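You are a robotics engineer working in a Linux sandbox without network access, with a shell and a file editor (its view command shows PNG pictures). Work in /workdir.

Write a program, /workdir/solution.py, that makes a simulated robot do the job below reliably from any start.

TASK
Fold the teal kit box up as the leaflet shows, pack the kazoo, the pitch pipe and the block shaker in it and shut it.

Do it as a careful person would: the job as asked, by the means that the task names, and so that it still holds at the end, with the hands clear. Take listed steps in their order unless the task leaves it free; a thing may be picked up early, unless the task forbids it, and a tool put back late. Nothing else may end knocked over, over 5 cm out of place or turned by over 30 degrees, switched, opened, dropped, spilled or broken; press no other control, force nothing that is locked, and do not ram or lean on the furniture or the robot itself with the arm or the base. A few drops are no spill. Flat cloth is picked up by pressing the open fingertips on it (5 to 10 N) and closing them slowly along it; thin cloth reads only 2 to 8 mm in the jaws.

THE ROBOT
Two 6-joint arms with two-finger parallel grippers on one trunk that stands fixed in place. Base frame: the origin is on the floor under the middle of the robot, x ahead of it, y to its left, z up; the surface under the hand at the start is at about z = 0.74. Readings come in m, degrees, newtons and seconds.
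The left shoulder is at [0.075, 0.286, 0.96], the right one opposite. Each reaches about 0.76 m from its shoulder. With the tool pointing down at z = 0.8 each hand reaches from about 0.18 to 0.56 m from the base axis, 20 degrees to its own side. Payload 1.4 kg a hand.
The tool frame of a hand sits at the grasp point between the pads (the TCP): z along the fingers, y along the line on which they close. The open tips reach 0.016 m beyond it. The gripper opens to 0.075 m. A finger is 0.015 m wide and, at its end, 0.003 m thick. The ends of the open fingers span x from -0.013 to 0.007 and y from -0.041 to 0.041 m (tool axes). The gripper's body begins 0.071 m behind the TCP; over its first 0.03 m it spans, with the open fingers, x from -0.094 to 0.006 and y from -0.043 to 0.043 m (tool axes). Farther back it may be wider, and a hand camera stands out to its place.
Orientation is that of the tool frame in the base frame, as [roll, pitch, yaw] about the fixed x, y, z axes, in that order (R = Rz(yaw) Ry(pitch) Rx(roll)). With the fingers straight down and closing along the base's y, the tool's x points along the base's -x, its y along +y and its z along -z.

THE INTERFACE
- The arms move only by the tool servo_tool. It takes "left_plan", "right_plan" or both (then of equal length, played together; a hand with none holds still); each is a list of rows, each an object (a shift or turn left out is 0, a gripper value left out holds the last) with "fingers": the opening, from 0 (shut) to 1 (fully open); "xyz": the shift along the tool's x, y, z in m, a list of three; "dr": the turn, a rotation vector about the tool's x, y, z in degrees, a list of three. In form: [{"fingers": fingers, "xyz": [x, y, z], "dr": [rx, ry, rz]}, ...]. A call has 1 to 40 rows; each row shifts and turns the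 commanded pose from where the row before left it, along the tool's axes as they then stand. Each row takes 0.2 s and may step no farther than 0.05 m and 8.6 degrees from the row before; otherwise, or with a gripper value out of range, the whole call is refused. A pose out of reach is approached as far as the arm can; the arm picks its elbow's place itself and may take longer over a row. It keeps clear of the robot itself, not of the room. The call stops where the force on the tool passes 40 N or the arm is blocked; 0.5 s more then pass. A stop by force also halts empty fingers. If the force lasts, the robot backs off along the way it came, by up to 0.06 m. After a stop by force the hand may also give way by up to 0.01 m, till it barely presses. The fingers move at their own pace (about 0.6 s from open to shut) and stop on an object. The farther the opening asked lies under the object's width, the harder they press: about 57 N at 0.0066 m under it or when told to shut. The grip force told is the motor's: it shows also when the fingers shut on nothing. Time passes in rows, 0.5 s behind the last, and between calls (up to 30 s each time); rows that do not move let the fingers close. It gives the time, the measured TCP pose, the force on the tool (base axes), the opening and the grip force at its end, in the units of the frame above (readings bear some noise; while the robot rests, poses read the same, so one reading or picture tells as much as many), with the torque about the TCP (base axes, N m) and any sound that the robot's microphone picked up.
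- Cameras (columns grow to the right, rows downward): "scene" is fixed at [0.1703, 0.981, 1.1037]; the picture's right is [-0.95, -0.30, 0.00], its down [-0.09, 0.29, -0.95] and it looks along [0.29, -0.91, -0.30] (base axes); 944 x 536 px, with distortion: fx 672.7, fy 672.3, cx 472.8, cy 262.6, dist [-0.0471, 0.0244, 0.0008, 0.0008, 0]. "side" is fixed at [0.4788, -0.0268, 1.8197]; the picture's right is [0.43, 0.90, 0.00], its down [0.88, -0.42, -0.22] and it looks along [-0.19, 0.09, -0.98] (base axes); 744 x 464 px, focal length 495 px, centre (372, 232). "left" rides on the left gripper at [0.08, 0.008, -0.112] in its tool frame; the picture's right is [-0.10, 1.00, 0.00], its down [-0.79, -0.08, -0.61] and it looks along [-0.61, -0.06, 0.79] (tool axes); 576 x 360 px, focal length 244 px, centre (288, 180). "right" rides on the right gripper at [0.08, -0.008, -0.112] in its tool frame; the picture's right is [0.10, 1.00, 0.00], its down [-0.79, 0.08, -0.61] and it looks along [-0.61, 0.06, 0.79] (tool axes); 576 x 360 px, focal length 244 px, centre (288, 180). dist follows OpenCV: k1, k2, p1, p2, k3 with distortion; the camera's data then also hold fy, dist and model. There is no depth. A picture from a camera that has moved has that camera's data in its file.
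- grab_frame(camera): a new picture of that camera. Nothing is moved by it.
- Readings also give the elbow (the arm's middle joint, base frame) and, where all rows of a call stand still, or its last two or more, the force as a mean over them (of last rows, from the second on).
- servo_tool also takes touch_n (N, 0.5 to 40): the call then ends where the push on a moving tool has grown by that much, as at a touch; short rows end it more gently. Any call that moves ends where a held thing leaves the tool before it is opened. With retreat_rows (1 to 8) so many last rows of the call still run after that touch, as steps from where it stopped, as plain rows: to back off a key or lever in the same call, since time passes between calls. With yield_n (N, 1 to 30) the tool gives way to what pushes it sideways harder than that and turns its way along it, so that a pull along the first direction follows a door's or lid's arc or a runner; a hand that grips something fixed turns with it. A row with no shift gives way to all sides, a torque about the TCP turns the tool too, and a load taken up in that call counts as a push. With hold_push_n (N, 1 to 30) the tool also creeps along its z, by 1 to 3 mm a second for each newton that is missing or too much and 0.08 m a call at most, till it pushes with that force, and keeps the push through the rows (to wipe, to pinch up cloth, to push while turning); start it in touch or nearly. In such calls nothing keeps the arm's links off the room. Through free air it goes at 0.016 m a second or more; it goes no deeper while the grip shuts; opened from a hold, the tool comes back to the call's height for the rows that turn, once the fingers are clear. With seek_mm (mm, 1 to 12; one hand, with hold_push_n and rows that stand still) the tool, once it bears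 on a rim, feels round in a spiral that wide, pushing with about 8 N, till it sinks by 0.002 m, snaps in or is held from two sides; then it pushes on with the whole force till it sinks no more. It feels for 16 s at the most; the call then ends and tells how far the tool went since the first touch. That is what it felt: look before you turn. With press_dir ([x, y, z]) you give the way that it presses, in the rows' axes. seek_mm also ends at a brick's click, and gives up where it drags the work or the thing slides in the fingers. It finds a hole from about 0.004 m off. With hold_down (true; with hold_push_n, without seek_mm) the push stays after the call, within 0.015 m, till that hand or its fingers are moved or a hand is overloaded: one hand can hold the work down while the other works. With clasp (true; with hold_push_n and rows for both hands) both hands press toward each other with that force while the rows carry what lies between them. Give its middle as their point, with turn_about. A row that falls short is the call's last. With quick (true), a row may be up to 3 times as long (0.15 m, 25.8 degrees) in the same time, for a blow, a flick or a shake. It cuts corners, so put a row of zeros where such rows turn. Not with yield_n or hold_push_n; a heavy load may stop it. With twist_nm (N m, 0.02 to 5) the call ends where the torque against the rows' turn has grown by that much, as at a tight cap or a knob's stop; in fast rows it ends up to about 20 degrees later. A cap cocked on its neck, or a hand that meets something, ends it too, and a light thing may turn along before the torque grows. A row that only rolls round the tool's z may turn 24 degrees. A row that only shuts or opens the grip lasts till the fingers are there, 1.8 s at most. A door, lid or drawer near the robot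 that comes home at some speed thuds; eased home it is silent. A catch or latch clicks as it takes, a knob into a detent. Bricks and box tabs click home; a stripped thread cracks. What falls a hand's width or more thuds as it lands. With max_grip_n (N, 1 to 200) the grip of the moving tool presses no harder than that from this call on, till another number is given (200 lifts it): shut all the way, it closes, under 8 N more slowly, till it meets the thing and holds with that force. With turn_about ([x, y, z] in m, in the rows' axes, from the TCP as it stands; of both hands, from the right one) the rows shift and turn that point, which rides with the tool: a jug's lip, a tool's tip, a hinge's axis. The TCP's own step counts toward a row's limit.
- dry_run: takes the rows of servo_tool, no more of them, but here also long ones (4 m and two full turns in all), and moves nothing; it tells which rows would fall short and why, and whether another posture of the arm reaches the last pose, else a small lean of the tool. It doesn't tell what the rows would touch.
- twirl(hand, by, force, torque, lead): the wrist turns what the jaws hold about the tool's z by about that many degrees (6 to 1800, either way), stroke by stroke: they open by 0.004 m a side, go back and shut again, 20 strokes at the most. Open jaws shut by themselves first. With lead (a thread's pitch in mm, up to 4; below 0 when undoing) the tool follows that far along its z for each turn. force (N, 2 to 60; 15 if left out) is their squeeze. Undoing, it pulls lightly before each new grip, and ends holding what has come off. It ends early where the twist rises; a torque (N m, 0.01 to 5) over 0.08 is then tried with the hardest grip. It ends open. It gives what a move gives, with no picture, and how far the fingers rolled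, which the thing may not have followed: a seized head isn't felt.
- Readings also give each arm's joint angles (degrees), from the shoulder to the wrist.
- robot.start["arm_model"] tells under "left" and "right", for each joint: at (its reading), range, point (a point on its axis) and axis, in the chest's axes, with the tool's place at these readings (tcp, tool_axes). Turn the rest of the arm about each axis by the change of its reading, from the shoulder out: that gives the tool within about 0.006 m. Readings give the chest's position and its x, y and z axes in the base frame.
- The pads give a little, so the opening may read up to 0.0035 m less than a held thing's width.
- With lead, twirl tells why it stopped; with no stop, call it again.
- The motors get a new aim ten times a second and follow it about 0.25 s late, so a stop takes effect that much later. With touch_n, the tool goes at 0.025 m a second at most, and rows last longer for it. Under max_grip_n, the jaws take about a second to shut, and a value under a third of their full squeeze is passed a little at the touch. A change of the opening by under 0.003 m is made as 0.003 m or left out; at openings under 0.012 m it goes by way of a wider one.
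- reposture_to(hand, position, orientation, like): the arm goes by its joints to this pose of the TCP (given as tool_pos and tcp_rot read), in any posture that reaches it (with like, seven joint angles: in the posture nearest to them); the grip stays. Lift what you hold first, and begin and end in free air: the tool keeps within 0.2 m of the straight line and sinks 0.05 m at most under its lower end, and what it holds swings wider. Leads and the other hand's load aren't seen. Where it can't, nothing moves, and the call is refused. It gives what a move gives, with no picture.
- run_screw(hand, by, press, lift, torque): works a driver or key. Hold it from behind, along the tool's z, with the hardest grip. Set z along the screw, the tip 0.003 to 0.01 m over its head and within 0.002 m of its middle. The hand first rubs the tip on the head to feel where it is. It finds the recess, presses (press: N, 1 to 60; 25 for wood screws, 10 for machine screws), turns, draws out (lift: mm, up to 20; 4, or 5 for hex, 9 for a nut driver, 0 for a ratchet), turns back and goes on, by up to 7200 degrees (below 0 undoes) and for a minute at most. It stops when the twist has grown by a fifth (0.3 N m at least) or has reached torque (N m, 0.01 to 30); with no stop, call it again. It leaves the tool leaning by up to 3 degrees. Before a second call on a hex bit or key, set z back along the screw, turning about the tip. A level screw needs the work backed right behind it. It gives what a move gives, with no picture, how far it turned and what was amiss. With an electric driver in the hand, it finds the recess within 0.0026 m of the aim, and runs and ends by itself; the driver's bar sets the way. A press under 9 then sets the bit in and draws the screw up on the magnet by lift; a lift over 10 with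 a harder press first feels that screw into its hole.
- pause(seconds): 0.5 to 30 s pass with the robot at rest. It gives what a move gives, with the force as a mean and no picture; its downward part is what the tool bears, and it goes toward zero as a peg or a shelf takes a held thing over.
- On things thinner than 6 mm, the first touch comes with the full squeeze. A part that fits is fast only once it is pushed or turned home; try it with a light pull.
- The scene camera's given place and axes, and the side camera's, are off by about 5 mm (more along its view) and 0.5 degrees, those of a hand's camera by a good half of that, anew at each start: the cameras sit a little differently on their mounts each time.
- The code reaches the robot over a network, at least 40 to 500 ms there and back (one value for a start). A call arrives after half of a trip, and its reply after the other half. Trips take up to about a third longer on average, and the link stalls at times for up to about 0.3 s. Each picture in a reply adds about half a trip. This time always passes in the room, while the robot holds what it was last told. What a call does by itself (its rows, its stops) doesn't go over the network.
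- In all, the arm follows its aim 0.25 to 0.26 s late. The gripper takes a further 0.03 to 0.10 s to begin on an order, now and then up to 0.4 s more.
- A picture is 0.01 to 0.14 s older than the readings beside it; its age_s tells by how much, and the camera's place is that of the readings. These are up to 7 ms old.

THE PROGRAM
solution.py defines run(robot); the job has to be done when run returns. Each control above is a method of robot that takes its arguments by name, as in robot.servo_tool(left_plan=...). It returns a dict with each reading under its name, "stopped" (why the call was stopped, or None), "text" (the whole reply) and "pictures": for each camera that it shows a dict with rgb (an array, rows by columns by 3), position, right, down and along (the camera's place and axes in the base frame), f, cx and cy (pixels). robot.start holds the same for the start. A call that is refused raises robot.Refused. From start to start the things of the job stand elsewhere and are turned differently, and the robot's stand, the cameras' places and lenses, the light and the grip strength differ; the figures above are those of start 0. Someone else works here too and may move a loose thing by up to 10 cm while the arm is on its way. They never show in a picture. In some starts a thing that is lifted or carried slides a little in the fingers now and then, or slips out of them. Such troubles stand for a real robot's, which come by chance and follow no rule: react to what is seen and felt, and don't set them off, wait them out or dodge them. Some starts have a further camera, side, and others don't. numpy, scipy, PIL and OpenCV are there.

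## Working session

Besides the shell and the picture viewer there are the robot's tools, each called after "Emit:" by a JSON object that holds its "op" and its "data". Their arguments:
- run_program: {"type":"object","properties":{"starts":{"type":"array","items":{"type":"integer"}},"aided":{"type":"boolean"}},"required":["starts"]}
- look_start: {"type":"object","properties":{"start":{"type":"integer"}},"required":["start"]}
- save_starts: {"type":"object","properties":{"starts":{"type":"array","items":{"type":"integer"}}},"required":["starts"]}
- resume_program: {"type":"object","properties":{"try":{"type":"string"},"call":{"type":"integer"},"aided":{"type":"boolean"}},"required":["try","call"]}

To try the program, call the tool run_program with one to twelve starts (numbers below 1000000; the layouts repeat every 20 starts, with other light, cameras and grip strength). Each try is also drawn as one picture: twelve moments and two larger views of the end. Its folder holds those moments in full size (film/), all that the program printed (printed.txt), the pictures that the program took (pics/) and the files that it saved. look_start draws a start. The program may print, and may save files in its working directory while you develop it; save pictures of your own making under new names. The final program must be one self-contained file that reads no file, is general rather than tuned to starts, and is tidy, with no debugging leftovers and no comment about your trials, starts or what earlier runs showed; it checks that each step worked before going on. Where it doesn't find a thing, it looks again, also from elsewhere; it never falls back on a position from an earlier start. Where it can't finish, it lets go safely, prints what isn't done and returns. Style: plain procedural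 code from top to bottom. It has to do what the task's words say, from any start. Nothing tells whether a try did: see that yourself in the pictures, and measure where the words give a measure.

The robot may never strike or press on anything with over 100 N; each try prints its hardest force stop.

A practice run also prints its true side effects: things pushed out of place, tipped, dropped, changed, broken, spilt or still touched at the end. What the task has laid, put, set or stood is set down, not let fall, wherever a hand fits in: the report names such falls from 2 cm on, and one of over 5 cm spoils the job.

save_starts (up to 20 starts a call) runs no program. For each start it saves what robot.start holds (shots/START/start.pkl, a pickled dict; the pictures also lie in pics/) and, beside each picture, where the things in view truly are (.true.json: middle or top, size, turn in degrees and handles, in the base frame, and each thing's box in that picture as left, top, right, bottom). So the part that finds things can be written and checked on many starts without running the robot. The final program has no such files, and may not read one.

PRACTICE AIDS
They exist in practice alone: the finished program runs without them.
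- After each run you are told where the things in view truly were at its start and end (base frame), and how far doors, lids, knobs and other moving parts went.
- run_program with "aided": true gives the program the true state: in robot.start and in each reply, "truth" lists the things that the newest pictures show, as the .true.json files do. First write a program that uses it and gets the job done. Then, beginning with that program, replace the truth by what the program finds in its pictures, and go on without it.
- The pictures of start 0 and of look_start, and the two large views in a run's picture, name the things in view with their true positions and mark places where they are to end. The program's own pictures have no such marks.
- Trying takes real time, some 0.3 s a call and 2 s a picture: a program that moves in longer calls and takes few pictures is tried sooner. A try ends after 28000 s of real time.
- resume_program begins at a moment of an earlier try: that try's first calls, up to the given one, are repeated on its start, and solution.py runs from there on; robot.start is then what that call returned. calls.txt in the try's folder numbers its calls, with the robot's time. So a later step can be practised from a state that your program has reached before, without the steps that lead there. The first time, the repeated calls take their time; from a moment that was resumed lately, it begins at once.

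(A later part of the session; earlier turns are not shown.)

```bash
cd /workdir && cat src/b_vis.py src/c_find.py
```

```text
# ---------------------------------------------------------------- the box's shape

def both_halves(half):
    return half + [(-x, y) for x, y in half[::-1]]


def mirrored(outline):
    return [(-x, y) for x, y in outline[::-1]]


CARD = 3.0
SIDE = [(81.5, -83.2), (126.6, -83.2), (126.6, 83.2), (81.5, 83.2)]
FRONT_EAR = [(84.5, -83.2), (84.5, -140.8), (114.5, -140.8), (125.6, -121), (125.6, -83.2)]
BACK_EAR = [(84.5, 83.2), (125.6, 83.2), (125.6, 114), (114.5, 134), (84.5, 134)]
WING = [(77, 136.5), (86, 139.5), (96, 147.5), (105, 160), (113.5, 178), (113.5, 274), (77, 288)]
# Each panel of the flat blank, in mm: the panel that it hangs on, a point and the axis of its crease, its outline.
PANELS = {
    'floor': (None, (0, 0), (0, 0), both_halves([(81.5, -86.5), (81.5, 86.5)])),
    'near side': ('floor', (-81.5, 0), (0, 1), mirrored(SIDE)),
    'far side': ('floor', (81.5, 0), (0, -1), SIDE),
    'near front ear': ('near side', (0, -83.2), (-1, 0), mirrored(FRONT_EAR)),
    'far front ear': ('far side', (0, -83.2), (-1, 0), FRONT_EAR),
    'near back ear': ('near side', (0, 83.2), (1, 0), mirrored(BACK_EAR)),
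    'far back ear': ('far side', (0, 83.2), (1, 0), BACK_EAR),
    'front wall': ('floor', (0, -86.5), (-1, 0), both_halves([(83, -131.7), (83, -86.5)])),
    'wall top': ('front wall', (0, -131.7), (-1, 0), both_halves([(79, -138.4), (79, -131.7)])),
    'inner wall': ('wall top', (0, -138.4), (-1, 0), both_halves(
        [(27.5, -180.8), (29.5, -183.4), (60.5, -183.4), (62.5, -180.8), (76.5, -180.8), (79, -138.4)])),
    'back wall': ('floor', (0, 86.5), (1, 0), both_halves([(81.5, 86.5), (81.5, 131.6)])),
    'lid': ('back wall', (0, 131.6), (1, 0), both_halves([(77, 131.6), (77, 295.2)])),
    'near wing': ('lid', (-77, 0), (0, 1), mirrored(WING)),
    'far wing': ('lid', (77, 0), (0, -1), WING),
    'lid flap': ('lid', (0, 295.2), (1, 0), both_halves([(72.5, 295.2), (60, 331.2)])),
}


def panel_frames(angles):
    """For each panel the rotation and shift that take it from the flat blank to its folded place."""
    frames = {}
    for name, (parent, point, axis, _) in PANELS.items():
        R0, t0 = frames.get(parent, (np.eye(3), np.array([0, 0, CARD / 2])))
        R, p = turn(np.array([*axis, 0]) * angles.get(name, 0)), np.array([*point, 0])
        frames[name] = R0 @ R, R0 @ (p - R @ p) + t0
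    return frames


def on_panel(name, xyz, angles=None):
    """Where a point of the flat blank (z from the card's middle) stands in the box's frame."""
    R, t = panel_frames(S['angles'] if angles is None else angles)[name]
    return np.asarray(xyz, float) @ R.T + t


def angle(*names):
    return sum(S['angles'].get(name, 0) for name in names)


def hangs_on(panel, crease):
    return panel is not None and (panel == crease or hangs_on(PANELS[panel][0], crease))


def rim_samples(spacing=4.0):
    """Points along every panel's outline, with the outline's direction and the panel's number."""
    points, ways, owners = [], [], []
    for number, panel in enumerate(PANELS.values()):
        outline = np.array(panel[3], float)
        for a, b in zip(outline, np.roll(outline, -1, 0)):
            n = int(np.linalg.norm(b - a) / spacing)
            for i in range(n):
                points.append([*(a + (b - a) * (i + 0.5) / n), 0])
                ways.append([*unit(b - a), 0])
                owners.append(number)
    return np.array(points), np.array(ways), np.array(owners)


def blank_raster():
    """The number of the panel at each quarter millimetre of the flat blank, and -1 beside it."""
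    raster = np.full((2200, 1120), -1, np.int8)
    for number, panel in enumerate(PANELS.values()):
        cv2.fillPoly(raster, [np.round((panel[3] - RASTER_CORNER) * 64 - 8).astype(np.int32)], number, shift=4)
    return raster


RASTER_CORNER = np.array([-140, -200])
RASTER = blank_raster()
RIM, RIM_WAY, RIM_OWNER = rim_samples()


def cast(p, rays, frames, names=PANELS, behind=None):
    """How far rays from p go till they meet these panels, and whether they meet a teal face or a cut edge."""
    def panel_at(xy):
        column, row = np.clip((xy - RASTER_CORNER) * 4, 0, np.array(RASTER.shape[::-1]) - 1).astype(int).T
        return RASTER[row, column]

    depth, teal = behind or (np.full(len(rays), 1e6), np.zeros(len(rays), bool))
    for number, name in enumerate(PANELS):
        if name in names:
            A, t = frames[name]
            start, ways = (p - t) @ A, rays @ A
            near, far = [(np.sign(start[2]) * face * CARD / 2 - start[2]) / (ways[:, 2] + 1e-12) for face in (1, -1)]
            first, last = [panel_at(start[:2] + s[:, None] * ways[:, :2]) for s in (near, far)]
            distance = np.where(first == number, near, far)
            hit = ((first == number) | (last == number)) & (distance > 0) & (distance < depth)
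            depth, teal = np.where(hit, distance, depth), np.where(hit, first >= 0, teal)
    return depth, teal


# ---------------------------------------------------------------- pictures

def camera_axes(picture):
    return Rotation.from_matrix(np.array([picture['right'], picture['down'], picture['along']]).T).as_matrix()


def project(picture, p, R, points):
    """Pixels of points for a camera at p with the axes R."""
    q = (points - p) @ R
    xy = q[..., :2] / np.maximum(q[..., 2:], 1e-6)
    if 'dist' in picture:
        k1, k2 = picture['dist'][:2]
        r2 = np.minimum((xy ** 2).sum(-1, keepdims=True), 1.5)
        xy = xy * (1 + k1 * r2 + k2 * r2 ** 2)
    return xy * [picture['f'], picture.get('fy', picture['f'])] + [picture['cx'] - 0.5, picture['cy'] - 0.5]


def sample(image, pixels):
    return map_coordinates(image, [pixels[..., 1], pixels[..., 0]], order=1, mode='nearest')


def rays_through(picture, R, pixels):
    """Directions, of depth 1, through pixels of a hand's camera."""
    xy = (pixels - [picture['cx'] - 0.5, picture['cy'] - 0.5]) / picture['f']
    return np.c_[xy, np.ones(len(xy))] @ R.T


def beside_gripper(picture, gap):
    """1 for the pixels of a hand's camera that its own gripper does not cover."""
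    half = gap / 2
    finger = np.array([(7, half, 16), (7, half + 3, 16), (-13, half, 16), (7, half + 23, -47),
                       (7, half + 25, -70), (-60, half, -60)])
    body = np.array([(x, y, z) for x in (-60, 7) for y in (-46, 46) for z in (-64, -90)])
    covered = np.zeros(picture['rgb'].shape[:2], np.uint8)
    for part in (finger, finger * [1, -1, 1], body):
        corners = project(picture, *camera_on_hand(picture, S['est']), part * MM)
        cv2.fillConvexPoly(covered, cv2.convexHull(corners.astype(np.int32)), 1)
    return 1 - cv2.dilate(covered, np.ones((13, 13), np.uint8)).astype(np.float32)


def prepared(picture, hand=None):
    """A picture with its colour layers; a hand's also with the joint readings and the camera's nominal mount."""
    picture = dict(picture, hand=hand, usable=np.ones(picture['rgb'].shape[:2], np.float32))
    if hand:
        p, R = read_pose(hand)
        picture.update(q=read_joints(hand), gap=gap_of(hand),
                       mount=(R.T @ (picture['position'] - p), R.T @ camera_axes(picture)))
        picture['usable'] = beside_gripper(picture, picture['gap'])
    r, g, b = cv2.GaussianBlur(picture['rgb'].astype(np.float32), (0, 0), 0.7).transpose(2, 0, 1)
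    share = 2 * (np.minimum(g, b) - r) / (g + b + 30)
    picture.update(level=(g + b) / 2 - r, share=share, green=g,
                   teal=np.clip((share - 0.17) / 0.12, -1, 1) * np.clip(np.maximum(r, g) / 20, 0, 1) * picture['usable'])
    return picture


def grab(hand):
    return prepared(S['robot'].grab_frame(camera=hand)['pictures'][hand], hand)


def camera_on_hand(picture, est):
    cal = est[CAL[picture['hand']]]
    return picture['mount'][0] + cal[6:9] * MM, turn(cal[9:12]) @ picture['mount'][1]


def camera_pose(picture, est=None):
    """True place (m) and axes of a camera in the base frame."""
    if not picture['hand']:
        return np.array(picture['position']), camera_axes(picture)
    est = S['est'] if est is None else est
    hand, q = picture['hand'], picture['q']
    p, R = forward(hand, q + offsets(hand, q, est))[:2]
    shift, axes = camera_on_hand(picture, est)
    return p + R @ shift, R @ axes


def camera_in_box(picture, est=None):
    p, R = camera_pose(picture, est)
    origin, axes = box_frame(est)
    return (p - origin) @ axes / MM, axes.T @ R


def slopes(function):
    """Jacobian of a function of the estimate."""
    value = function(S['est'])
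    return np.array([(function(S['est'] + 0.01 * e) - value) / 0.01 for e in np.eye(len(S['est']))]).T


def find_tip(rgb, near, half=20, zoom=4):
    """Pixel of a fingertip's apex: the top of the grey finger against the coloured card."""
    u, v = np.round(near).astype(int) - half
    patch = cv2.resize(rgb[v:v + 2 * half, u:u + 2 * half].astype(np.float32), None, fx=zoom, fy=zoom,
                       interpolation=cv2.INTER_CUBIC)
    colour = patch[..., 1:].mean(2) - patch[..., 0]
    card = np.median(colour[:6 * zoom])
    count, labels, stats, _ = cv2.connectedComponentsWithStats((colour < card / 2).astype(np.uint8))
    if card < 25 or count < 2:
        return None
    finger = 1 + np.argmax(stats[1:, 4] * (stats[1:, 1] + stats[1:, 3] == len(patch)))
    top = stats[finger, 1]
    columns = np.nonzero(labels[top:top + 2 * zoom] == finger)[1]
    if top < 3 or np.ptp(columns) > 8 * zoom:
        return None
    return np.array([u + (columns.mean() + 0.5) / zoom, v + top / zoom]) - 0.5


def learn_mount(picture):
    """Correct the camera's place on the hand by where the open fingertips show."""
    half = (picture['gap'] / 2 + 1.5) * MM
    apexes = np.array([[0.0065, -half, 0.015], [0.0065, half, 0.015]])

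    def expected(est):
        return project(picture, *camera_on_hand(picture, est), apexes).ravel()

    seen = [find_tip(picture['rgb'], pixel) for pixel in expected(S['est']).reshape(2, 2)]
    if any(pixel is None for pixel in seen):
        return False
    J, surprise = slopes(expected), np.ravel(seen) - expected(S['est'])
    spread = J @ S['cov'] @ J.T + 0.4 ** 2 * np.eye(4)
    if surprise @ np.linalg.solve(spread, surprise) > 25:
        return False
    gain = S['cov'] @ J.T @ np.linalg.inv(spread)
    S['est'] = S['est'] + gain @ surprise
    S['cov'] = S['cov'] - gain @ J @ S['cov']
    return True


def edge_matches(picture, p, R, angles, reach, ignore):
    """Points where the model's teal ends, their normals in the picture, and how far along these it truly ends.

    Also tells the points' panels, and how many points were looked for.
    """
    frames = panel_frames(angles)
    A, t = (np.array(part)[RIM_OWNER] for part in zip(*frames.values()))
    facing = np.sign(((p - t) * A[:, :, 2]).sum(1, keepdims=True))
    middle, way = np.einsum('nij,nj->ni', A, RIM) + t, np.einsum('nij,nj->ni', A, RIM_WAY) * facing
    points = np.r_[middle + facing * A[:, :, 2] * CARD / 2, middle - facing * A[:, :, 2] * CARD / 2]
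    owners, pixels = np.tile(RIM_OWNER, 2), project(picture, p, R, points)
    along = project(picture, p, R, points + 0.1 * np.r_[way, -way]) - pixels
    normals = np.c_[-along[:, 1], along[:, 0]] / (np.linalg.norm(along, axis=1, keepdims=True) + 1e-12)
    distance = (points - p) @ R[:, 2]
    keep = (pixels > 3).all(1) & (pixels < np.array(picture['teal'].shape[::-1]) - 4).all(1) & (distance > 20)
    keep &= (sample(picture['usable'], pixels) > 0.9) & ~ignore[owners]
    points, owners, pixels, normals, distance = (part[keep] for part in (points, owners, pixels, normals, distance))
    (depth_in, teal_in), (depth_out, teal_out), (_, teal_far) = (
        cast(p, rays_through(picture, R, pixels + k * normals), frames) for k in (-1.2, 1.2, 7 if reach > 8 else 1.8))
    keep = teal_in & ~teal_out & ~teal_far & (np.minimum(abs(depth_in - distance), abs(depth_out - distance)) < 8)
    points, owners, pixels, normals = (part[keep] for part in (points, owners, pixels, normals))

    steps = np.arange(-reach - 3, reach + 3.01, 0.5)
    lines = pixels[:, None] + steps[None, :, None] * normals[:, None]
    level, share, green, usable = (sample(picture[layer], lines) for layer in ('level', 'share', 'green', 'usable'))
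    drop = level[:, 4:-8] - level[:, 8:-4]
    beyond = share[:, 12:] if reach > 8 else np.minimum(share[:, 9:-3], share[:, 12:])
    score = drop / (green[:, :-12] + 40) * ((share[:, :-12] > 0.25) & (beyond < 0.17) & (usable[:, 12:] > 0.5))
    score *= np.exp(-0.5 * (steps[6:-6] / reach) ** 2)
    rows, best = np.arange(len(score)), np.clip(score.argmax(1), 1, score.shape[1] - 2)
    a, b, c = drop[rows, best - 1], drop[rows, best], drop[rows, best + 1]
    shifts = steps[6:-6][best] + 0.5 * np.clip(0.5 * (a - c) / np.minimum(a - 2 * b + c, -1e-3), -1, 1)
    found = score[rows, best] > 0.08
    return points[found], normals[found], shifts[found], owners[found], len(points)


def best_angles(picture, p, R, creases):
    """The angles of these creases at which the model's teal covers the picture's best."""
    rows, columns = 2 * np.array(np.nonzero(picture['teal'][::2, ::2]))
    rays, evidence = rays_through(picture, R, np.c_[columns, rows]), picture['teal'][rows, columns]
    moving = [name for name in PANELS if any(hangs_on(name, crease) for crease in creases)]
    depth, teal = cast(p, rays, panel_frames(S['angles']), set(PANELS) - set(moving))

    def cover(degrees, every):
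        frames = panel_frames({**S['angles'], **dict(zip(creases, degrees))})
        return evidence[::every] @ cast(p, rays[::every], frames, moving, (depth[::every], teal[::every]))[1]

    step = 3 * len(creases)
    best = max(product(range(0, 115, step), repeat=len(creases)), key=lambda degrees: cover(degrees, len(creases) ** 2))
    return dict(zip(creases, max(product(*(a + np.arange(-2, 3) * step / 3 for a in best)), key=lambda degrees: cover(degrees, 1))))


def fit_box(picture, creases=()):
    """Fit the box's edges in a hand's picture; correct the estimate and these creases' angles, and tell if it fits."""
    p0, R0 = camera_in_box(picture)

    def view(est):
        p, R = camera_in_box(picture, est)
        return np.r_[p, turn_of(R @ R0.T)]

    H = slopes(view)
    view_cov = H @ S['cov'] @ H.T + np.diag(np.square([1.2, 1.2, 0.8, 0.2, 0.2, 0.2]))
    prior = np.eye(6 + len(creases)) / 6.0 ** 2
    prior[:6, :6] = np.linalg.inv(view_cov)
    moved_by = np.array([[hangs_on(name, crease) for name in PANELS] for crease in creases], bool).reshape(-1, len(PANELS))
    x, start, unknown = np.zeros(len(prior)), dict(S['angles']), moved_by.any(0)
    for reach in (40, 30, 20, 12, 8, 5, 6, 4, 3, 3):
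        p, R = p0 + x[:3], turn(x[3:6]) @ R0
        if reach == 6 and creases:
            start.update(best_angles(picture, p, R, creases))
            unknown[:] = False
        angles = {**start, **{crease: start.get(crease, 0) + d for crease, d in zip(creases, x[6:])}}
        points, normals, shifts, owners, sought = edge_matches(picture, p, R, angles, reach, unknown)
        if len(points) < 12:
            return False
        motions = [-np.tile(e, (len(points), 1)) for e in np.eye(3)]
        motions += [-np.radians(np.cross(e, points - p)) for e in np.eye(3)]
        for crease, moves in zip(creases, moved_by):
            A, t = panel_frames(angles)[crease]
            hinge, axis = (A[:, :2] @ part for part in PANELS[crease][1:3])
            motions.append(np.radians(np.cross(axis, points - hinge - t)) * moves[owners, None])
        pixels = project(picture, p, R, points)
        J = np.array([((project(picture, p, R, points + 0.01 * m) - pixels) * normals).sum(1) / 0.01 for m in motions]).T
        scale, change = max(0.7, reach / 4), np.zeros(len(x))
        for k in range(5):
            weights = (1 / (1 + ((shifts - J @ change) / scale) ** 2) ** 2 if k else np.full(len(J), 0.25)) / (2 * scale) ** 2
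            information = J.T @ (J * weights[:, None]) + prior
            change = np.linalg.solve(information, J.T @ (weights * shifts) - prior @ x)
        x += change
    good = abs(shifts - J @ change) < 1.3
    S['fit'] = (p0 + x[:3], turn(x[3:6]) @ R0, {**start, **{crease: start[crease] + d for crease, d in zip(creases, x[6:])}}, good.sum(), len(J), sought, x, [int((good & moves[owners]).sum()) for moves in moved_by])  # DEV
    if good.sum() < max(40, 0.4 * sought) or any((good & moves[owners]).sum() < 5 for moves in moved_by):
        return False
    gain = S['cov'] @ H.T @ prior[:6, :6]
    S['est'] = S['est'] + gain @ x[:6]
    S['cov'] = S['cov'] - gain @ (view_cov - np.linalg.inv(information)[:6, :6]) @ gain.T
    S['angles'].update({crease: start[crease] + d for crease, d in zip(creases, x[6:])})
    return True


def box_may_have_moved(mm, degrees):
    S['cov'][BOX, BOX] += np.diag(np.square([mm, mm, degrees]))


# ---------------------------------------------------------------- finding things

# Length and width of each instrument, and the height at which its colour shows, in mm.
ITEMS = {'pitch pipe': (52, 52, 17), 'kazoo': (108, 22, 9), 'block shaker': (70, 34, 15)}


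def from_above(picture, layer, centre, half, step, height):
    """A picture's layer redrawn on a level plane (mm), rows along x and columns along y; 0 where it isn't seen."""
    ticks = np.arange(-half, half + 1, step)
    x, y = np.meshgrid(centre[0] + ticks, centre[1] + ticks, indexing='ij')
    points = np.stack([x, y, np.full(x.shape, height)], -1) * MM + TABLE_Z * UP
    p, R = camera_pose(picture)
    pixels = project(picture, p, R, points).astype(np.float32)
    return cv2.remap(layer * picture['usable'], pixels, None, cv2.INTER_LINEAR) * ((points - p) @ R[:, 2] > 0.03)


def match_shape(pictures, layers, outlines, yaws, centre, half, step, height):
    """Score (1 at best), x, y and yaw at which a flat shape covers the layers' evidence and its surroundings don't."""
    total = sum(from_above(picture, layer, centre, half, step, height) for picture, layer in zip(pictures, layers))
    seen = sum(from_above(picture, 1, centre, half, step, height) for picture in pictures)
    evidence = (total / np.maximum(seen, 1)).astype(np.float32)
    size = max(np.linalg.norm(outline, axis=1).max() for outline in outlines)
    band = int(np.ceil((8 + size / 20) / step))
    radius = int(size / step) + band + 2
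    best = (-1, 0, 0, 0)
    for yaw in yaws:
        shape = np.zeros((2 * radius + 1, 2 * radius + 1), np.float32)
        for outline in outlines:
            corners = (outline @ turn([0, 0, yaw])[:2, :2].T)[:, ::-1] / step + radius
            cv2.fillPoly(shape, [np.round(corners * 16).astype(np.int32)], 1, shift=4)
        ring = cv2.dilate(shape, cv2.getStructuringElement(cv2.MORPH_ELLIPSE, (2 * band + 1, 2 * band + 1))) - shape
        scores = cv2.filter2D(evidence, -1, (shape / shape.sum() - ring / ring.sum()) / 2, borderType=cv2.BORDER_CONSTANT)
        row, column = np.unravel_index(scores.argmax(), scores.shape)
        best = max(best, (scores.max(), centre[0] - half + row * step, centre[1] - half + column * step, yaw))
    return best


def find_box(pictures):
    """Search the whole table for the box's outline; put the estimate there, and tell if it was found."""
    outlines = [on_panel(name, np.c_[panel[3], np.zeros(len(panel[3]))])[:, :2] for name, panel in PANELS.items()]
    score, *place = match_shape(pictures, [picture['teal'] for picture in pictures], outlines,
                                range(-60, 61, 3), (400, 100), 600, 5, CARD)
    if score > 0.3:
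        S['est'][BOX] = place
        box_may_have_moved(15, 4)
    return score > 0.3


def look(hand, waypoint, *creases):
    """Look at the box from a waypoint, or failing that from higher up; measure its place and these creases."""
    for shift in ((0, 0, 0), (-10, 25, 50), (-20, -25, 100)):
        p = waypoint[0] + np.array(shift) * MM
        travel(hand, (p, leant(hand, [p], waypoint[1]), 75, NO_PUSH))
        picture = grab(hand)
        if S['mounted'].count(hand) < 2 and learn_mount(picture):
            S['mounted'].append(hand)
        box_may_have_moved(3, 1)
        known = S['est'].copy(), S['cov'].copy()
        if fit_box(picture, creases) or (find_box([picture]) and fit_box(picture, creases)):
            return picture
        S['est'], S['cov'] = known
    raise Failed('the box does not look as it should')


def look_over_box():
    look('left', at((-10, 70, 140), aim(0)))


def hues(picture):
    """Logarithms of red over green and of green over blue, and the latter's value for the table's wood."""
    logs = np.log(cv2.GaussianBlur(picture['rgb'].astype(np.float32), (0, 0), 0.8) + 8)
    red, yellow = logs[..., 0] - logs[..., 1], logs[..., 1] - logs[..., 2]
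    wood = (red > 0.03) & (red < 0.45) & (yellow > 0.18) & (yellow < 0.7)
    return red, yellow, np.median(yellow[wood]) if wood.any() else 0.35


def item_evidence(picture, name):
    """From -1 to 1, how far each pixel has the colour of this instrument."""
    red, yellow, wood = hues(picture)
    margins = {'kazoo': np.minimum((yellow - 0.9) / 0.2, np.minimum(0.6 - red, red + 0.2) / 0.1),
               'block shaker': np.min([red - 0.6 * wood - 0.13, red - 0.75 * yellow - 0.04, yellow - 0.03, 1.3 - red], 0) / 0.06,
               'pitch pipe': np.minimum((0.6 * wood - yellow) / 0.06, (0.25 - abs(red)) / 0.08)}
    return np.clip(margins[name], -1, 1)


def spot_item(name, pictures, centre, half, step):
    """x, y (mm) and yaw of an instrument within half of centre, or None."""
    length, width, height = ITEMS[name]
    if name == 'pitch pipe':
        yaws, outline = [0], [(np.cos(a), np.sin(a)) for a in np.linspace(0, 2 * np.pi, 24)]
    else:
        yaws, outline = np.arange(0, 180, 3 * step), [(1, 1), (-1, 1), (-1, -1), (1, -1)]
    score, *place = match_shape(pictures, [item_evidence(picture, name) for picture in pictures],
                                [np.array(outline) * [length / 2, width / 2]], yaws, centre, half, step, height)
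    return np.array(place, float) if score > 0.5 else None


def look_down_on(hand, xy, yaw, height):
    """A picture that has a place of the table (mm) in the clear, above the fingers."""
    p = np.array([*xy, height]) * MM + TABLE_Z * UP
    p[0] = np.clip(p[0], 0.27, 0.5)
    travel(hand, (p, leant(hand, [p], aim(yaw)), 75, NO_PUSH))
    return grab(hand)


def survey(names):
    """Look over the table on the right from one side after another, till these instruments are found; tell the pictures."""
    pictures, around = [], (S['est'][BOX][0] + 20, min(S['est'][BOX][1] - 330, -170))
    for shift, yaw in (((-60, 0), 0), ((0, -30), 75), ((70, 0), 10), ((0, 40), -55), ((-70, 130), 45), ((-70, -130), -20)):
        pictures.append(look_down_on('right', np.add(around, shift), yaw, 200))
        if len(pictures) > 1:
            S['items'].update({name: spot_item(name, pictures, (450, -100), 420, 3) for name in names})
            if all(S['items'][name] is not None for name in names):
                break
    return pictures


def bare_table(pictures, centre, half, step):
    """A map round a place (mm) of where any of the pictures shows the table's wood."""
    bare = 0
    for picture in pictures:
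        red, yellow, wood = hues(picture)
        wooden = (yellow > 0.5 * wood) & (yellow < 0.85) & (red > 0) & (red < 0.75 * yellow + 0.04)
        bare = np.maximum(bare, from_above(picture, wooden.astype(np.float32), centre, half, step, 0))
    return bare


def bare_spots(pictures):
    """Places (mm) in easy reach of the right hand with room for an instrument, the handiest first."""
    centre, half, step = np.array([400, -260]), 150, 5
    share = cv2.blur(bare_table(pictures, centre, half, step), (25, 19))
    spots = [centre + (row * step - half, column * step - half)
             for row in range(14, 47, 2) for column in range(14, 45, 2) if share[row, column] > 0.93]
    return sorted(spots, key=lambda spot: np.linalg.norm(spot - centre))


def free_table_beyond(pictures):
    """How far from the robot (x, mm) the table is bare behind the blank, where the leaflet stands."""
    origin, axes = box_frame()
    blank = (origin / MM + RIM @ axes.T)[:, 0].max()
    free = bare_table(pictures, (blank, origin[1] / MM), 120, 2)[65:].mean(1) > 0.7
    return blank + 10 + 2 * np.argmin(np.r_[free, False])
```

```bash
cd /workdir && cat src/e_pack.py src/f_main.py src/z_dev.py; cat kin.py
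```

```text
# ---------------------------------------------------------------- packing and shutting

SEATS = {'pitch pipe': (24, -25), 'kazoo': (-38, 7), 'block shaker': (24, 42)}   # in the box, lengthwise along its y
CARRY = 62           # mm by which a carried instrument is lifted
SLANT = turn([0, -20, 0])   # of the carrying hand, which keeps its broad fingers clear of the box's back


def grip_on(name, place, height=0):
    """Place and orientation of the right hand's fingertips round an instrument, and the hand's yaw."""
    p = np.array([*place[:2], height + 3]) * MM + TABLE_Z * UP
    radial = np.degrees(np.arctan2(*outward('right', p)[1::-1]))
    off = 0 if name == 'pitch pipe' else (place[2] - radial + 90) % 180 - 90
    leans = sorted(product((0, 8, -8, 16, -16), range(-30, 41, 5)), key=lambda lean: 3 * abs(lean[0]) + abs(lean[1]))
    for (side, back), yaw in product(leans, (radial + off, radial + off - 180 * np.sign(off))):
        R = aim(yaw) @ SLANT @ turn([0, back, 0]) @ turn([side, 0, 0])
        if reaches('right', p, R) and reaches('right', p + CARRY * MM * UP, R):
            return p + abs(R[2, 1]) * (ITEMS[name][1] / 2 + 10) * MM * UP, R, yaw
    raise Failed(f'the {name} is out of reach')


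def awkward(name):
    """Whether an instrument lies too far or too near to be taken with about the slant that suits the box."""
    _, R, yaw = grip_on(name, S['items'][name])
    side, back, _ = turn_of((aim(yaw) @ SLANT).T @ R)
    return abs(side) > 4 or not -12 < back < 7


def floor_under(place):
    """Height (mm) of what an instrument at this place lies on: the box's floor, or the table."""
    origin, axes = box_frame()
    return CARD if (abs((place[:2] - origin[:2] / MM) @ axes[:2, :2]) < 83).all() else 0


def hover_over(name):
    """Bring the right hand over an instrument, and measure from there where it lies now."""
    for twist in (0, 0, 35, 0, -35, 0):
        if S['items'].get(name) is None:
            survey([name])
        place = S['items'][name]
        if place is None:
            break
        p, R, _ = grip_on(name, place)
        R = turn([0, 0, twist]) @ R
        above = p - 0.08 * R[:, 2]
        travel('right', (above, leant('right', [above], R), 75, NO_PUSH))
        S['items'][name] = seen = spot_item(name, [grab('right')], place[:2], 150, 1.5)
        if seen is not None and np.linalg.norm((seen - place)[:2]) < 15 and abs((seen[2] - place[2] + 90) % 180 - 90) < 12:
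            return
    raise Failed(f'the {name} is not to be found')


def take(name):
    """Pick up the instrument under the right hand; tell the fingertips' height (mm) over its base, orientation and yaw."""
    width, floor = ITEMS[name][1], floor_under(S['items'][name])
    p, R, yaw = grip_on(name, S['items'][name], floor)
    wide = min(75, width + 24)
    move(step=15, grip=200, right=[(p - back * MM * R[:, 2], R, wide, NO_PUSH) for back in (45, 32)])
    settle('right')
    move(step=6, right=[(p, R, wide, NO_PUSH)])
    if abs(close_on('right', 18) - width) > 7:
        raise Failed(f'the fingers missed the {name}')
    S['taken from'] = p, R
    move(step=10, right=[(p + CARRY * MM * UP, R, None, NO_PUSH)])
    return (p[2] - TABLE_Z) / MM - floor, R, yaw


def set_down(p, R):
    """Carry what the right hand holds to a place, lower it till it stands, and let go."""
    held = gap_of('right')
    over = np.r_[p[:2], S['hand']['right']['goal'][0][2]]
    move(step=18, right=[(over, R, None, NO_PUSH)])
    settle('right')
    if gap_of('right') < held - 8:
        raise Failed('an instrument slipped from the fingers')
    move(step=8, right=[(p + 0.008 * UP, R, None, NO_PUSH)])
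    move(step=3, rest=2, right=[(p - 0.0005 * UP, R, None, NO_PUSH)])
    S['taken from'] = None
    move(step=12, grip=200, right=[(p, R, held + 12, NO_PUSH)] * 3 + [(p - 0.04 * R[:, 2], R, None, NO_PUSH)])
    lift('right', 90)


def set_aside(name):
    """Move an instrument to a bare spot of the table that is in easy reach and out of the blank's way."""
    others = [place[:2] for other, place in S['items'].items() if other != name and place is not None]
    spots = [spot for spot in S['bare spots'] if all(np.linalg.norm(spot - other) > 95 for other in others)]
    if not spots:
        raise Failed(f'there is no room to set the {name} aside')
    hover_over(name)
    height, R, yaw = take(name)
    p = np.r_[spots[0], height] * MM + TABLE_Z * UP
    turns = sorted(range(-90, 91, 15), key=lambda degrees: abs(yaw + degrees - 10))
    for degrees in turns:
        if all(reaches('right', p + z * UP, turn([0, 0, degrees]) @ R) for z in (0, CARRY * MM)):
            set_down(p, turn([0, 0, degrees]) @ R)
            S['items'][name] = np.r_[spots[0], yaw + degrees]
            return
    raise Failed(f'the {name} cannot be set aside')


def in_the_way(name):
    """Whether the blank would come near an instrument as it slides to where it is folded."""
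    length, width, _ = ITEMS[name]
    place, first = S['items'][name], S['est'][BOX]
    ends = place[:2] + np.outer([-1, 0, 1], turn([0, 0, place[2]])[:2, 0]) * (length - width) / 2
    for share in np.linspace(0.2, 1, 9):
        x, y, yaw = first + share * (np.array([min(WORK_X, S['room'] - 152), FRONT_Y, 0]) - first)
        rim = RIM[:, :2] @ turn([0, 0, yaw])[:2, :2].T + (x, y)
        if np.linalg.norm(rim[:, None] - ends, axis=2).min() < width / 2 + 32 * share:
            return True
    return False


def make_room():
    """Set aside the instruments that lie in the way of the folding."""
    for name in sorted(ITEMS, key=lambda name: S['items'][name][0] if S['items'].get(name) is not None else 0):
        if S['items'].get(name) is not None and in_the_way(name):
            set_aside(name)
    park('right')


def look_into_box():
    """Measure the box's place from the right hand, and tell which instruments lie on its floor."""
    picture = look('right', at((0, 10, 110), aim(90) @ SLANT))
    origin, axes = box_frame()
    packed = []
    for name in ITEMS:
        place = spot_item(name, [picture], origin[:2] / MM, 130, 1.5)
        if place is not None:
            S['items'][name] = place
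            length, width, _ = ITEMS[name]
            ends = place[:2] + np.outer([-1, 1], turn([0, 0, place[2]])[:2, 0]) * (length - width) / 2
            if (abs((ends - origin[:2] / MM) @ axes[:2, :2] - [0, 4]) < np.array([79, 81]) - width / 2).all():
                packed.append(name)
    return packed


def pack():
    """Set the instruments down in the box, one after the other, till all three are seen in it."""
    park('left')
    for _ in range(7):
        packed = look_into_box()
        missing = [name for name in SEATS if name not in packed]
        if not missing:
            return
        name = missing[0]
        hover_over(name)
        if awkward(name):
            set_aside(name)
            hover_over(name)
        height, R, yaw = take(name)
        R = turn([0, 0, 90 - yaw]) @ R
        move(step=18, right=[at((*SEATS[name], CARRY + height), R)])
        box_may_have_moved(3, 1)
        fit_box(grab('right'))
        p, R, *_ = at((*SEATS[name], CARD + height), R)
        set_down(p, R)
        S['items'][name] = np.r_[p[:2] / MM, S['est'][BOX][2] + 90]
    raise Failed(f"not in the box: {', '.join(missing)}")


def behind_lid(wall, lid, up, lean, clear=0):
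    """The left hand's shut fingers against the lid's outside, so far up from its crease."""
    return at(on_panel('lid', (0, 131.6 + up, -3.5 - clear), {'back wall': wall, 'lid': lid}), aim(0, (lean, 0)), 0)


def astride_hinge(lid, gap=64, lean=None, push=0):
    """The left hand with one finger on the lid and the other behind the upright back wall."""
    front = on_panel('lid', (0, 186.6 + (lid - 60) / 5, 0), {'back wall': 90, 'lid': lid})
    R = aim(0, (-np.degrees(np.arcsin((front[2] - 39) / (gap + 1.5))) if lean is None else lean, 0))
    return at(front + R[:, 1] * (gap / 2 + 1.5), R, gap, (0, -push, 0))


def astride_flap(lid, back, lean, gap, up=0, push=(0, 0)):
    """The right hand with one finger on the lid, so far back from the flap's crease, and the other before the flap."""
    R = aim(0, (lean, 0))
    top = on_panel('lid', (0, 295.2 - back, -1.5 - up), {'back wall': 90, 'lid': lid})
    return at(top - R[:, 1] * gap / 2, R, gap, (0, *push))


def bring_lid_over():
    """Sweep the back wall upright and the lid two thirds down from behind, and keep them so with the left hand."""
    wall, lid = angle('back wall'), angle('lid')
    hold_front_wall()
    travel('left', at((0, 320, 190), aim(0, (-25, 0)), 0))
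    sweep = [(55, 5, 115, -48), (62, 10, 105, -45), (62, 12, 55, -45), (75, 22, 55, -40), (91, 35, 55, -35),
             (91, 50, 55, -30), (91, 62, 55, -26)] if lid < 20 else [(91, max(lid, 50), 55, -30), (91, 62, 55, -26)]
    up = 120 if lid < 20 else 55
    move(step=15, left=[behind_lid(wall, lid, up, -45, 70), behind_lid(wall, lid, up, -50, 15)])
    move(step=6, left=[behind_lid(wall, lid, up, -50)] + [behind_lid(max(wall, b), *rest) for b, *rest in sweep])
    move(step=2.5, left=[astride_hinge(60, gap, -26) for gap in np.linspace(4, 64, 16)])
    move(step=3, angle=2, left=[astride_hinge(60)])
    move(step=8, right=[at(xyz, aim(0, (40, 0)), 0) for xyz in ((0, -81, 48), (0, -95, 58), (0, -135, 90))])
    move(step=2, left=[astride_hinge(66)])
    S['angles'].update({'back wall': 90, 'lid': 61})


def tuck_flap_in():
    """Bend the flap square with the right hand, lead it down behind the inner wall, and press the lid home."""
    strokes = [(62, 14, 45, 45), (66, 16, 50, 36), (70, 19, 52, 28), (74, 20, 52, 26), (78, 20, 50, 26), (82, 20, 48, 26),
               (83, 20, 35, 26), (84, 20, 20, 26), (85, 20, 10, 26)]
    follow = [astride_hinge(lid + 2, push=1) for lid, *_ in strokes]
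    release = astride_hinge(88, 72)
    move(step=10, right=[at((0, -135, 130), aim(0, (40, 0)), 50)])
    box_may_have_moved(4, 1)
    fit_box(grab('right'), ['lid', 'lid flap'])
    move(step=10, right=[astride_flap(61, 12, 40, 50, 20)])
    settle('right')
    for stroke, left in zip(strokes, follow):
        move(step=2, angle=3, rest=1, right=[astride_flap(*stroke, push=(1.5 if stroke[0] < 83 else 0, -1))], left=[left])
    move(step=2, rest=1, right=[astride_flap(85, 20, 10, gap) for gap in (20, 14, 8, 2)])
    move(step=2, rest=1, right=[astride_flap(88.5, 20, 10, 2, push=(0, -3))])
    wait(12)
    move(step=5, left=[release])
    lift('left', 130)
    move(step=3, right=[astride_flap(88.5, 20, 10, 2, 20)])
    lift('right', 120)
    S['angles'].update({'back wall': 88, 'lid': 92, 'lid flap': 87})


def shut():
    """Shut the lid, and see that it stays shut."""
    for _ in range(3):
        park('left')
        look('right', at((0, -20, 170), aim(30, (20, 0))), 'back wall', 'lid')
        if angle('back wall') > 80 and angle('back wall', 'lid') > 176:
            park('right')
            return
        bring_lid_over()
        tuck_flap_in()
        wait(5)
    raise Failed('the lid does not stay shut')


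# ---------------------------------------------------------------- the job

# Views from which each hand learns its arm's offsets: shift from the box's middle (mm), and orientation.
VIEWS = {'left': [((-20, 60, 170), aim(0)), ((0, 100, 110), aim(-70)), ((0, 20, 100), aim(55))],
         'right': [((-10, -70, 170), aim(30)), ((0, -90, 100), aim(90, (15, 0))), ((-20, -100, 100), aim(0, (10, 10)))]}


def get_bearings():
    """Find the blank, learn from it where the hands truly are, and find the instruments and the free table."""
    pictures = [prepared(picture, name if name in HANDS else None) for name, picture in S['reply']['pictures'].items()]
    park('right')
    for xy in ((330, 250), (330, 20), (450, 150), None):
        if find_box(pictures):
            break
        if xy is None:
            raise Failed('the box is not to be seen')
        pictures.append(look_down_on('left', xy, 0, 230))
    middle = np.array([np.clip(S['est'][BOX][0], 320, 420), S['est'][BOX][1], 0])
    for hand, views in VIEWS.items():
        pictures = [look(hand, ((middle + shift) * MM + TABLE_Z * UP, R)) for shift, R in views]
        if hand == 'left':
            S['room'] = free_table_beyond(pictures)
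            park('left')
    S['bare spots'] = bare_spots(survey(list(ITEMS)))


def let_go():
    """Put back what the right hand carries, open both hands and take them out of the way."""
    for hand in HANDS:
        try:
            if hand == 'right' and S['taken from'] and gap_of(hand) > 10:
                set_down(*S['taken from'])
            lift(hand, 120, min(75, gap_of(hand) + 20) if gap_of(hand) > 0.5 else None)
            park(hand)
        except Failed as why:
            print(f'The {hand} hand is not clear: {why}.')
    S['taken from'] = None
    box_may_have_moved(8, 3)


STEPS = [('find the box and the instruments', get_bearings),
         ('make room for the folding', make_room),
         ('fold the sides up', raise_sides),
         ('fold the front ears in', fold_front_ears),
         ('fold the back ears in', fold_back_ears),
         ('fold the front wall up', raise_front_wall),
         ('lock the inner wall', lock_front_wall),
         ("fold the lid's wings and flap up", raise_wings_and_flap),
         ('square the back ears', square_back_ears),
         ('fold the back wall up', raise_back_wall),
         ('pack the instruments', pack),
         ('shut the lid', shut)]


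def run(robot):
    begin(robot)
    for number, (what, step) in enumerate(STEPS):
        for _ in range(3):
            try:
                step()
                break
            except Failed as why:
                print(f'Trying to {what}: {why}.')
                let_go()
        else:
            print('Not done: ' + '; '.join(what for what, _ in STEPS[number:]) + '.')
            return
    print('The box is folded, packed and shut.')


# ---------------------------------------------------------------- DEV ONLY
import pickle, os, re, builtins, sys, time as _time
from PIL import Image
np.set_printoptions(precision=1, suppress=True, linewidth=200)
TN = {'left side': 'near side', 'right side': 'far side', 'left front ear': 'near front ear', 'right front ear': 'far front ear',
      'left back ear': 'near back ear', 'right back ear': 'far back ear', 'left lid wing': 'near wing', 'right lid wing': 'far wing'}
SHORT = {'near side': 'nS', 'far side': 'fS', 'near front ear': 'nFE', 'far front ear': 'fFE', 'near back ear': 'nBE', 'far back ear': 'fBE',
         'front wall': 'FW', 'wall top': 'WT', 'inner wall': 'IW', 'back wall': 'BW', 'lid': 'L', 'near wing': 'nW', 'far wing': 'fW', 'lid flap': 'LF'}
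D = {'n': 0, 'truth': {}, 'calls': 0, 'fresh': set(), 'last': {}, 't0': _time.time(), 'notes': []}
def log(*a, f='log.txt'):
    with open(f, 'a') as h: builtins.print(*a, file=h)
def print(*a): log('!!', *a)
def true_angles(): return {n: t['now'] for n, t in D['truth'].items() if 'now' in t}
def true_box():
    b = D['truth'].get('teal kit box'); return np.array([b['centre'][0] * 1000, b['centre'][1] * 1000, b['yaw']]) if b else np.full(3, np.nan)
def true_item(n):
    b = D['truth'].get(n); return np.array([b['centre'][0] * 1000, b['centre'][1] * 1000, b['yaw'] % 180, b['centre'][2] * 1000 - 740, b['tilt']]) if b else np.full(5, np.nan)
def angs(a): return ' '.join(f'{SHORT[n]}{v:.0f}' for n, v in a.items() if abs(v) > 0.5)
class Spy:
    def __init__(s, robot): s.r = robot; s.start = robot.start; s.Refused = robot.Refused; s.see(robot.start)
    def see(s, r):
        D['fresh'] = set()
        for t in r.get('truth') or []:
            n = t['name'].replace('teal kit box ', ''); D['truth'][TN.get(n, n)] = t; D['fresh'].add(TN.get(n, n))
    def __getattr__(s, k):
        def f(**kw):
            r = getattr(s.r, k)(**kw)
            if k == 'dry_run':
                D['dry'] = D.get('dry', 0) + 1; D['calls'] += D.get('drycount', 1)
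                if 'short' in r['text']: log('   dry', sys._getframe(3).f_code.co_name, r['text'][:170], f='trace.txt')
                return r
            D['calls'] += 1; s.see(r)
            if k == 'grab_frame': return r
            if 'out of reach' in r['text'] or r['stopped']: log('   TEXT', ' / '.join(l for l in r['text'].splitlines() if 'reach' in l or 'stop' in l)[:330])
            fr, chain = sys._getframe(1), []
            while fr and fr.f_code.co_name != 'run':
                if fr.f_code.co_name not in ('send', 'play', 'move', 'w', 'wait', '<listcomp>', '_look', '_pinch', 'exp', 'go'): chain.append(f'{fr.f_code.co_name}:{fr.f_lineno}')
                fr = fr.f_back
            keep_, S['reply'] = S['reply'], r
            a = true_angles(); ch = {n: v for n, v in a.items() if abs(v - D['last'].get(n, 0)) > 0.7}; D['last'].update(ch)
            hs = [h for h in HANDS if h + '_plan' in kw]
            log(D['calls'], f"{r['time']:.0f}s", '<'.join(chain[:2]), '|', ' '.join(f'{SHORT[n]}{v:.0f}' for n, v in ch.items()), '| B', true_box(),
                *[f"| {h[0]}{tip_in_box(h)} g{gap_of(h):.1f}/{r[h + '_grasp_force']:.0f} F{(np.array(r[h + '_force']) @ box_frame()[1]).round()}" for h in hs],
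                *[l for l in r['text'].splitlines() if 'heard' in l], r['stopped'] or '', f='trace.txt')
            if D.get('pinch') and k == 'servo_tool':
                ph, _, crease = FLAPS[D['pinch']][:3]; inward = np.cross([*PANELS[crease][2], 0.0], UP); y = box_frame()[1].T @ tip_pose(ph)[1][:, 1]
                i = (tip_in_box(ph) - [*PANELS[crease][1], 0]) @ inward + abs(y @ inward) * gap_of(ph) / 2
                if r[ph + '_force'][2] > 8: D['notes'].append(f"i{i:.0f} g{gap_of(ph):.0f} F{r[ph + '_force'][2]:.0f} A{sum(a.get(c, 0) for c in {crease, D['pinch']}):.0f}")
            S['reply'] = keep_
            for l in r['text'].splitlines():
                if 'heard' in l: log('   SOUND', l)
            return r
        return f
def say(tag='', hands=()):
    log(f"[{D['calls']} {S['reply']['time']:.0f}s real {_time.time() - D['t0']:.0f}] {tag} |", angs(true_angles()), '| box', true_box(),
        *[f"| {h[0]} {tip_in_box(h)} g{gap_of(h):.1f}" for h in hands])
def overlay(c, p, R, ang, s=1.0):
    im = cv2.resize(c['rgb'], None, fx=s, fy=s, interpolation=cv2.INTER_CUBIC)
    for n, (A, t) in panel_frames(ang).items():
        o = np.array(PANELS[n][3]) @ A[:, :2].T + t + np.sign((p - t) @ A[:, 2]) * CARD / 2 * A[:, 2]
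        cv2.polylines(im, [np.clip(((project(c, p, R, o) + .5) * s - .5) * 8, -1e5, 1e5).astype(np.int32)], True, (255, 0, 0), 1, cv2.LINE_AA, 3)
    return im
def shot(cam, tag=''):
    c = S['robot'].grab_frame(camera=cam)['pictures'][cam]; im = c['rgb']
    if cam not in HANDS:
        o, B = box_frame(); ctr = o + B @ [0, D.get('focus', 0), 0.05]; uv = project(c, c['position'], camera_axes(c), ctr); w = 0.27 * c['f'] / np.linalg.norm(ctr - c['position'])
        im = np.array(Image.fromarray(im).resize((640, 400), Image.BICUBIC) if w > 400 else Image.fromarray(im).crop((int(uv[0] - w), int(uv[1] - w * .625), int(uv[0] + w), int(uv[1] + w * .625))).resize((640, 400), Image.BICUBIC))
    keep(im, tag)
def keep(im, tag):
    os.makedirs('v', exist_ok=True); Image.fromarray(im).save(f"v/{D['calls']:03d}_{tag.replace(' ', '_')}.png")
def state(): return {k: v for k, v in S.items() if k != 'robot'}
def dump(name):
    pickle.dump(({**state(), 'reply': {k: v for k, v in S['reply'].items() if k != 'pictures'}}, D), open(f'st_{name}.pkl', 'wb'))
def restore(robot, path):
    s, d = pickle.load(open(path, 'rb')); S.update(s); D.update(d, t0=_time.time()); S['robot'] = Spy(robot)
def slim(p): return {**{k: v for k, v in p.items() if k not in ('usable', 'level', 'share', 'green', 'teal', 'rgb')}, 'png': cv2.imencode('.png', p['rgb'])[1]}
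def save_case(kind, obj):
    os.makedirs('c', exist_ok=True); D['n'] += 1; pickle.dump(obj, open(f"c/{kind}_{D['calls']:03d}_{D['n']}.pkl", 'wb'))
_fit_box, _spot_item, _pinch, _begin, _free, _let_go = fit_box, spot_item, pinch, begin, free_table_beyond, let_go
def fit_box(picture, creases=()):
    before = pickle.loads(pickle.dumps({k: S[k] for k in ('est', 'cov', 'angles', 'arm')})); S['fit'] = None
    ok = _fit_box(picture, creases); f = S['fit']; a = true_angles()
    save_case('fit', dict(S=before, picture=slim(picture), creases=list(creases), angles=a, box=true_box(), ok=ok))
    log(f"  {D['calls']} fit {picture['hand'][0]} {'ok' if ok else 'BAD'}", *([f'{f[3]}/{f[5]} d{f[6][:3].round()}', ' '.join(f'{SHORT[c]}{f[2][c]:.0f}/{a.get(c, np.nan):.0f}(n{n})' for c, n in zip(creases, f[7]))] if f else []),
        'box', S['est'][BOX].round(), 'err', (S['est'][BOX] - true_box()).round())
    return ok
def spot_item(name, pictures, centre, half, step):
    r = _spot_item(name, pictures, centre, half, step); t = true_item(name)
    save_case('spot', dict(S={k: S[k] for k in ('est', 'cov', 'angles', 'arm')}, pictures=[slim(p) for p in pictures], name=name, args=(centre, half, step), true=t))
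    if r is not None or not np.abs(t[:2] - centre).max() > half: log(f"  {D['calls']} spot {name[:5]} n{len(pictures)}", r, 'true', t)
    return r
def pinch(name):
    D['pinch'] = name; D['notes'] = []
    try: _pinch(name)
    finally: D['pinch'] = None; log('     pinch', SHORT[name], ' | '.join(D['notes']), f"bias {S['landing'].get(name, 0):.0f}")
def begin(robot): _begin(Spy(robot))
def free_table_beyond(pictures):
    r = _free(pictures); l = D['truth'].get('leaflet')
    save_case('free', dict(S={k: S[k] for k in ('est', 'cov', 'angles', 'arm')}, pictures=[slim(p) for p in pictures], leaflet=l))
    log(f'  room {r:.0f}', l and (l['centre'], l['size'], l['yaw'])); return r
def let_go():
    say('FAILED', HANDS); shot('scene', 'failed'); _let_go()
def _wrap(i, step):
    def w():
        step(); say(f'== {i} {step.__name__}'); dump(str(i))
        if i >= 5: shot('scene', step.__name__); dump(str(i))
        log(f"   resume {i} at {D['calls']}")
    return w
STEPS = [(what, _wrap(i, step)) for i, (what, step) in enumerate(STEPS)]
_run = run
def go(robot, first=0, last=99, path=None):
    global STEPS, begin
    STEPS = STEPS[first:last + 1]
    if path: begin = lambda robot: restore(robot, path)
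    _run(robot)
def run(robot):
    import traceback
    try: exp(robot)
    except Exception as e:
        log('ERR', repr(e), [f'{f.name}:{f.line[:70]}' for f in traceback.extract_tb(e.__traceback__)[1:]][-4:])
        try: say('end'); shot('scene', 'err')
        except Exception: pass
# kinematic dry run of the whole job on the 20 layouts with perfect sensing
import pickle, sys, glob, json, traceback, numpy as np
exec(''.join(open(f).read() for f in sorted(glob.glob('/workdir/src/[a-y]*.py'))))
def things(k):
    T = {}
    for f in glob.glob(f'/workdir/shots/{k}/pics/*.true.json'):
        d = json.load(open(f))
        for t in (d if isinstance(d, list) else d['things']): T[t['name']] = t
    return T
W = {}
class Kin:
    class Refused(Exception): pass
    def __init__(s, k): s.start = pickle.load(open(f'/workdir/shots/{k}/start.pkl', 'rb')); s.r = dict(s.start, stopped=None, text='', time=0); s.calls = 0
    def dry_run(s, **k): W['dry'] = W.get('dry', 0) + 1; return {'text': ''}
    def pause(s, seconds): s.r['time'] += seconds; s.calls += 1; return s.r
    def servo_tool(s, max_grip_n=None, **plans):
        s.calls += 1; r = dict(s.r)
        for key, rows in plans.items():
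            h = key[:-5]; p = np.array(r[h + '_tool_pos']); R = Rotation.from_euler('xyz', r[h + '_tcp_rot'], degrees=True).as_matrix()
            for row in rows:
                if np.linalg.norm(row.get('xyz', 0)) > 0.05 or np.linalg.norm(row.get('dr', 0)) > 8.6: raise s.Refused(str(row))
                p = p + R @ row.get('xyz', [0, 0, 0]); R = R @ turn(row.get('dr', [0, 0, 0]))
                if 'fingers' in row: r[h + '_finger_gap'] = row['fingers'] * 0.075
            r[h + '_tool_pos'] = p; r[h + '_tcp_rot'] = Rotation.from_matrix(R).as_euler('xyz', degrees=True); r[h + '_joint angles'] = np.insert(S['hand'][h]['q'], 2, 0)
            W['minr'] = min(W.get('minr', 9), p[0])
        r['time'] += 0.2 * len(rows) + 0.9; s.r = r; return r
FRICTION_LAG = FRICTION_LAG * 0; STIFFNESS = STIFFNESS * 100
def grab(hand): return None
def learn_mount(p): return True
def prepared(p, h=None): return p
def find_box(p): return True
def fit_box(p, creases=()):
    S['est'][BOX] = W['box']; S['angles'].update({c: W['a'].get(c, 0) for c in creases}); return True
def free_table_beyond(p):
    o, A = box_frame(); return (o / MM + RIM @ A.T)[:, 0].max() + W['gap']
def bare_table(p, c, half, step): return np.ones((2 * half // step + 1,) * 2, np.float32)
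def spot_item(name, p, centre, half, step):
    v = S['items'].get(name); v = W['items'][name] if v is None else v
    return v if np.abs(v[:2] - centre).max() < half else None
def after(name, fn):
    f = globals()[name]
    def g(*a): r = f(*a); fn(*a); return r
    globals()[name] = g
def bump(c): W['a'][c] = {0: 30, 30: 76 if c != 'lid flap' else 65}.get(W['a'].get(c, 0), 92)
after('pinch', lambda n: bump(FLAPS[n][2]))
after('sweep_ear', lambda n, p: W['a'].update({n: 92 if W['a'].get(n) else 80}))
after('slide_once', lambda g, s: (W.update(box=g.copy()), W['ev'].append(f'slide{g[:2].round()}')))
after('roll_inner_wall', lambda: S.update(clicks=2))
after('tuck_flap_in', lambda: W['a'].update({'back wall': 88, 'lid': 92}))
after('set_aside', lambda n: W['ev'].append(f"aside {n[:4]}{S['items'][n].round()}"))
after('hover_over', lambda n: W.update(w=ITEMS[n][1]))
def close_on(hand, n):
    if n == 25: W['a']['back wall'] = 40
    g = W['w'] if n == 18 else 2.5; send({hand: [{'fingers': g / 75}]}); return g
_tipped = tipped
def tipped(h, w):
    Q = _tipped(h, w); a = turn_of(Q)[1]
    if abs(a) > 1: W['ev'].append(f'tip{a:.0f}')
    return Q
def print(*a): W['ev'].append(' '.join(map(str, a)))
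import builtins
for k in map(int, sys.argv[2:] or range(20)):
    T = things(k); b = T['teal kit box']; W.clear()
    W.update(box=np.array([b['centre'][0] * 1000, b['centre'][1] * 1000, b['yaw']]), a={}, ev=[], gap=float(sys.argv[1]),
             items={n: np.array([T[n]['centre'][0] * 1000, T[n]['centre'][1] * 1000, T[n]['yaw'] % 180]) if n in T else np.array([400, -330., 0]) for n in ITEMS})
    r = Kin(k); _b = begin
    def begin(robot, _b=_b): _b(robot); S['est'][BOX] = W['box']
    try: run(r)
    except Exception: builtins.print(traceback.format_exc()[-700:])
    begin = _b
    builtins.print(k, r.calls, f"{r.r['time']:.0f}s x>{W['minr']:.3f} dry{W.get('dry', 0)}", '; '.join(W['ev']).replace('The box is folded, packed and shut.', 'OK'))
```

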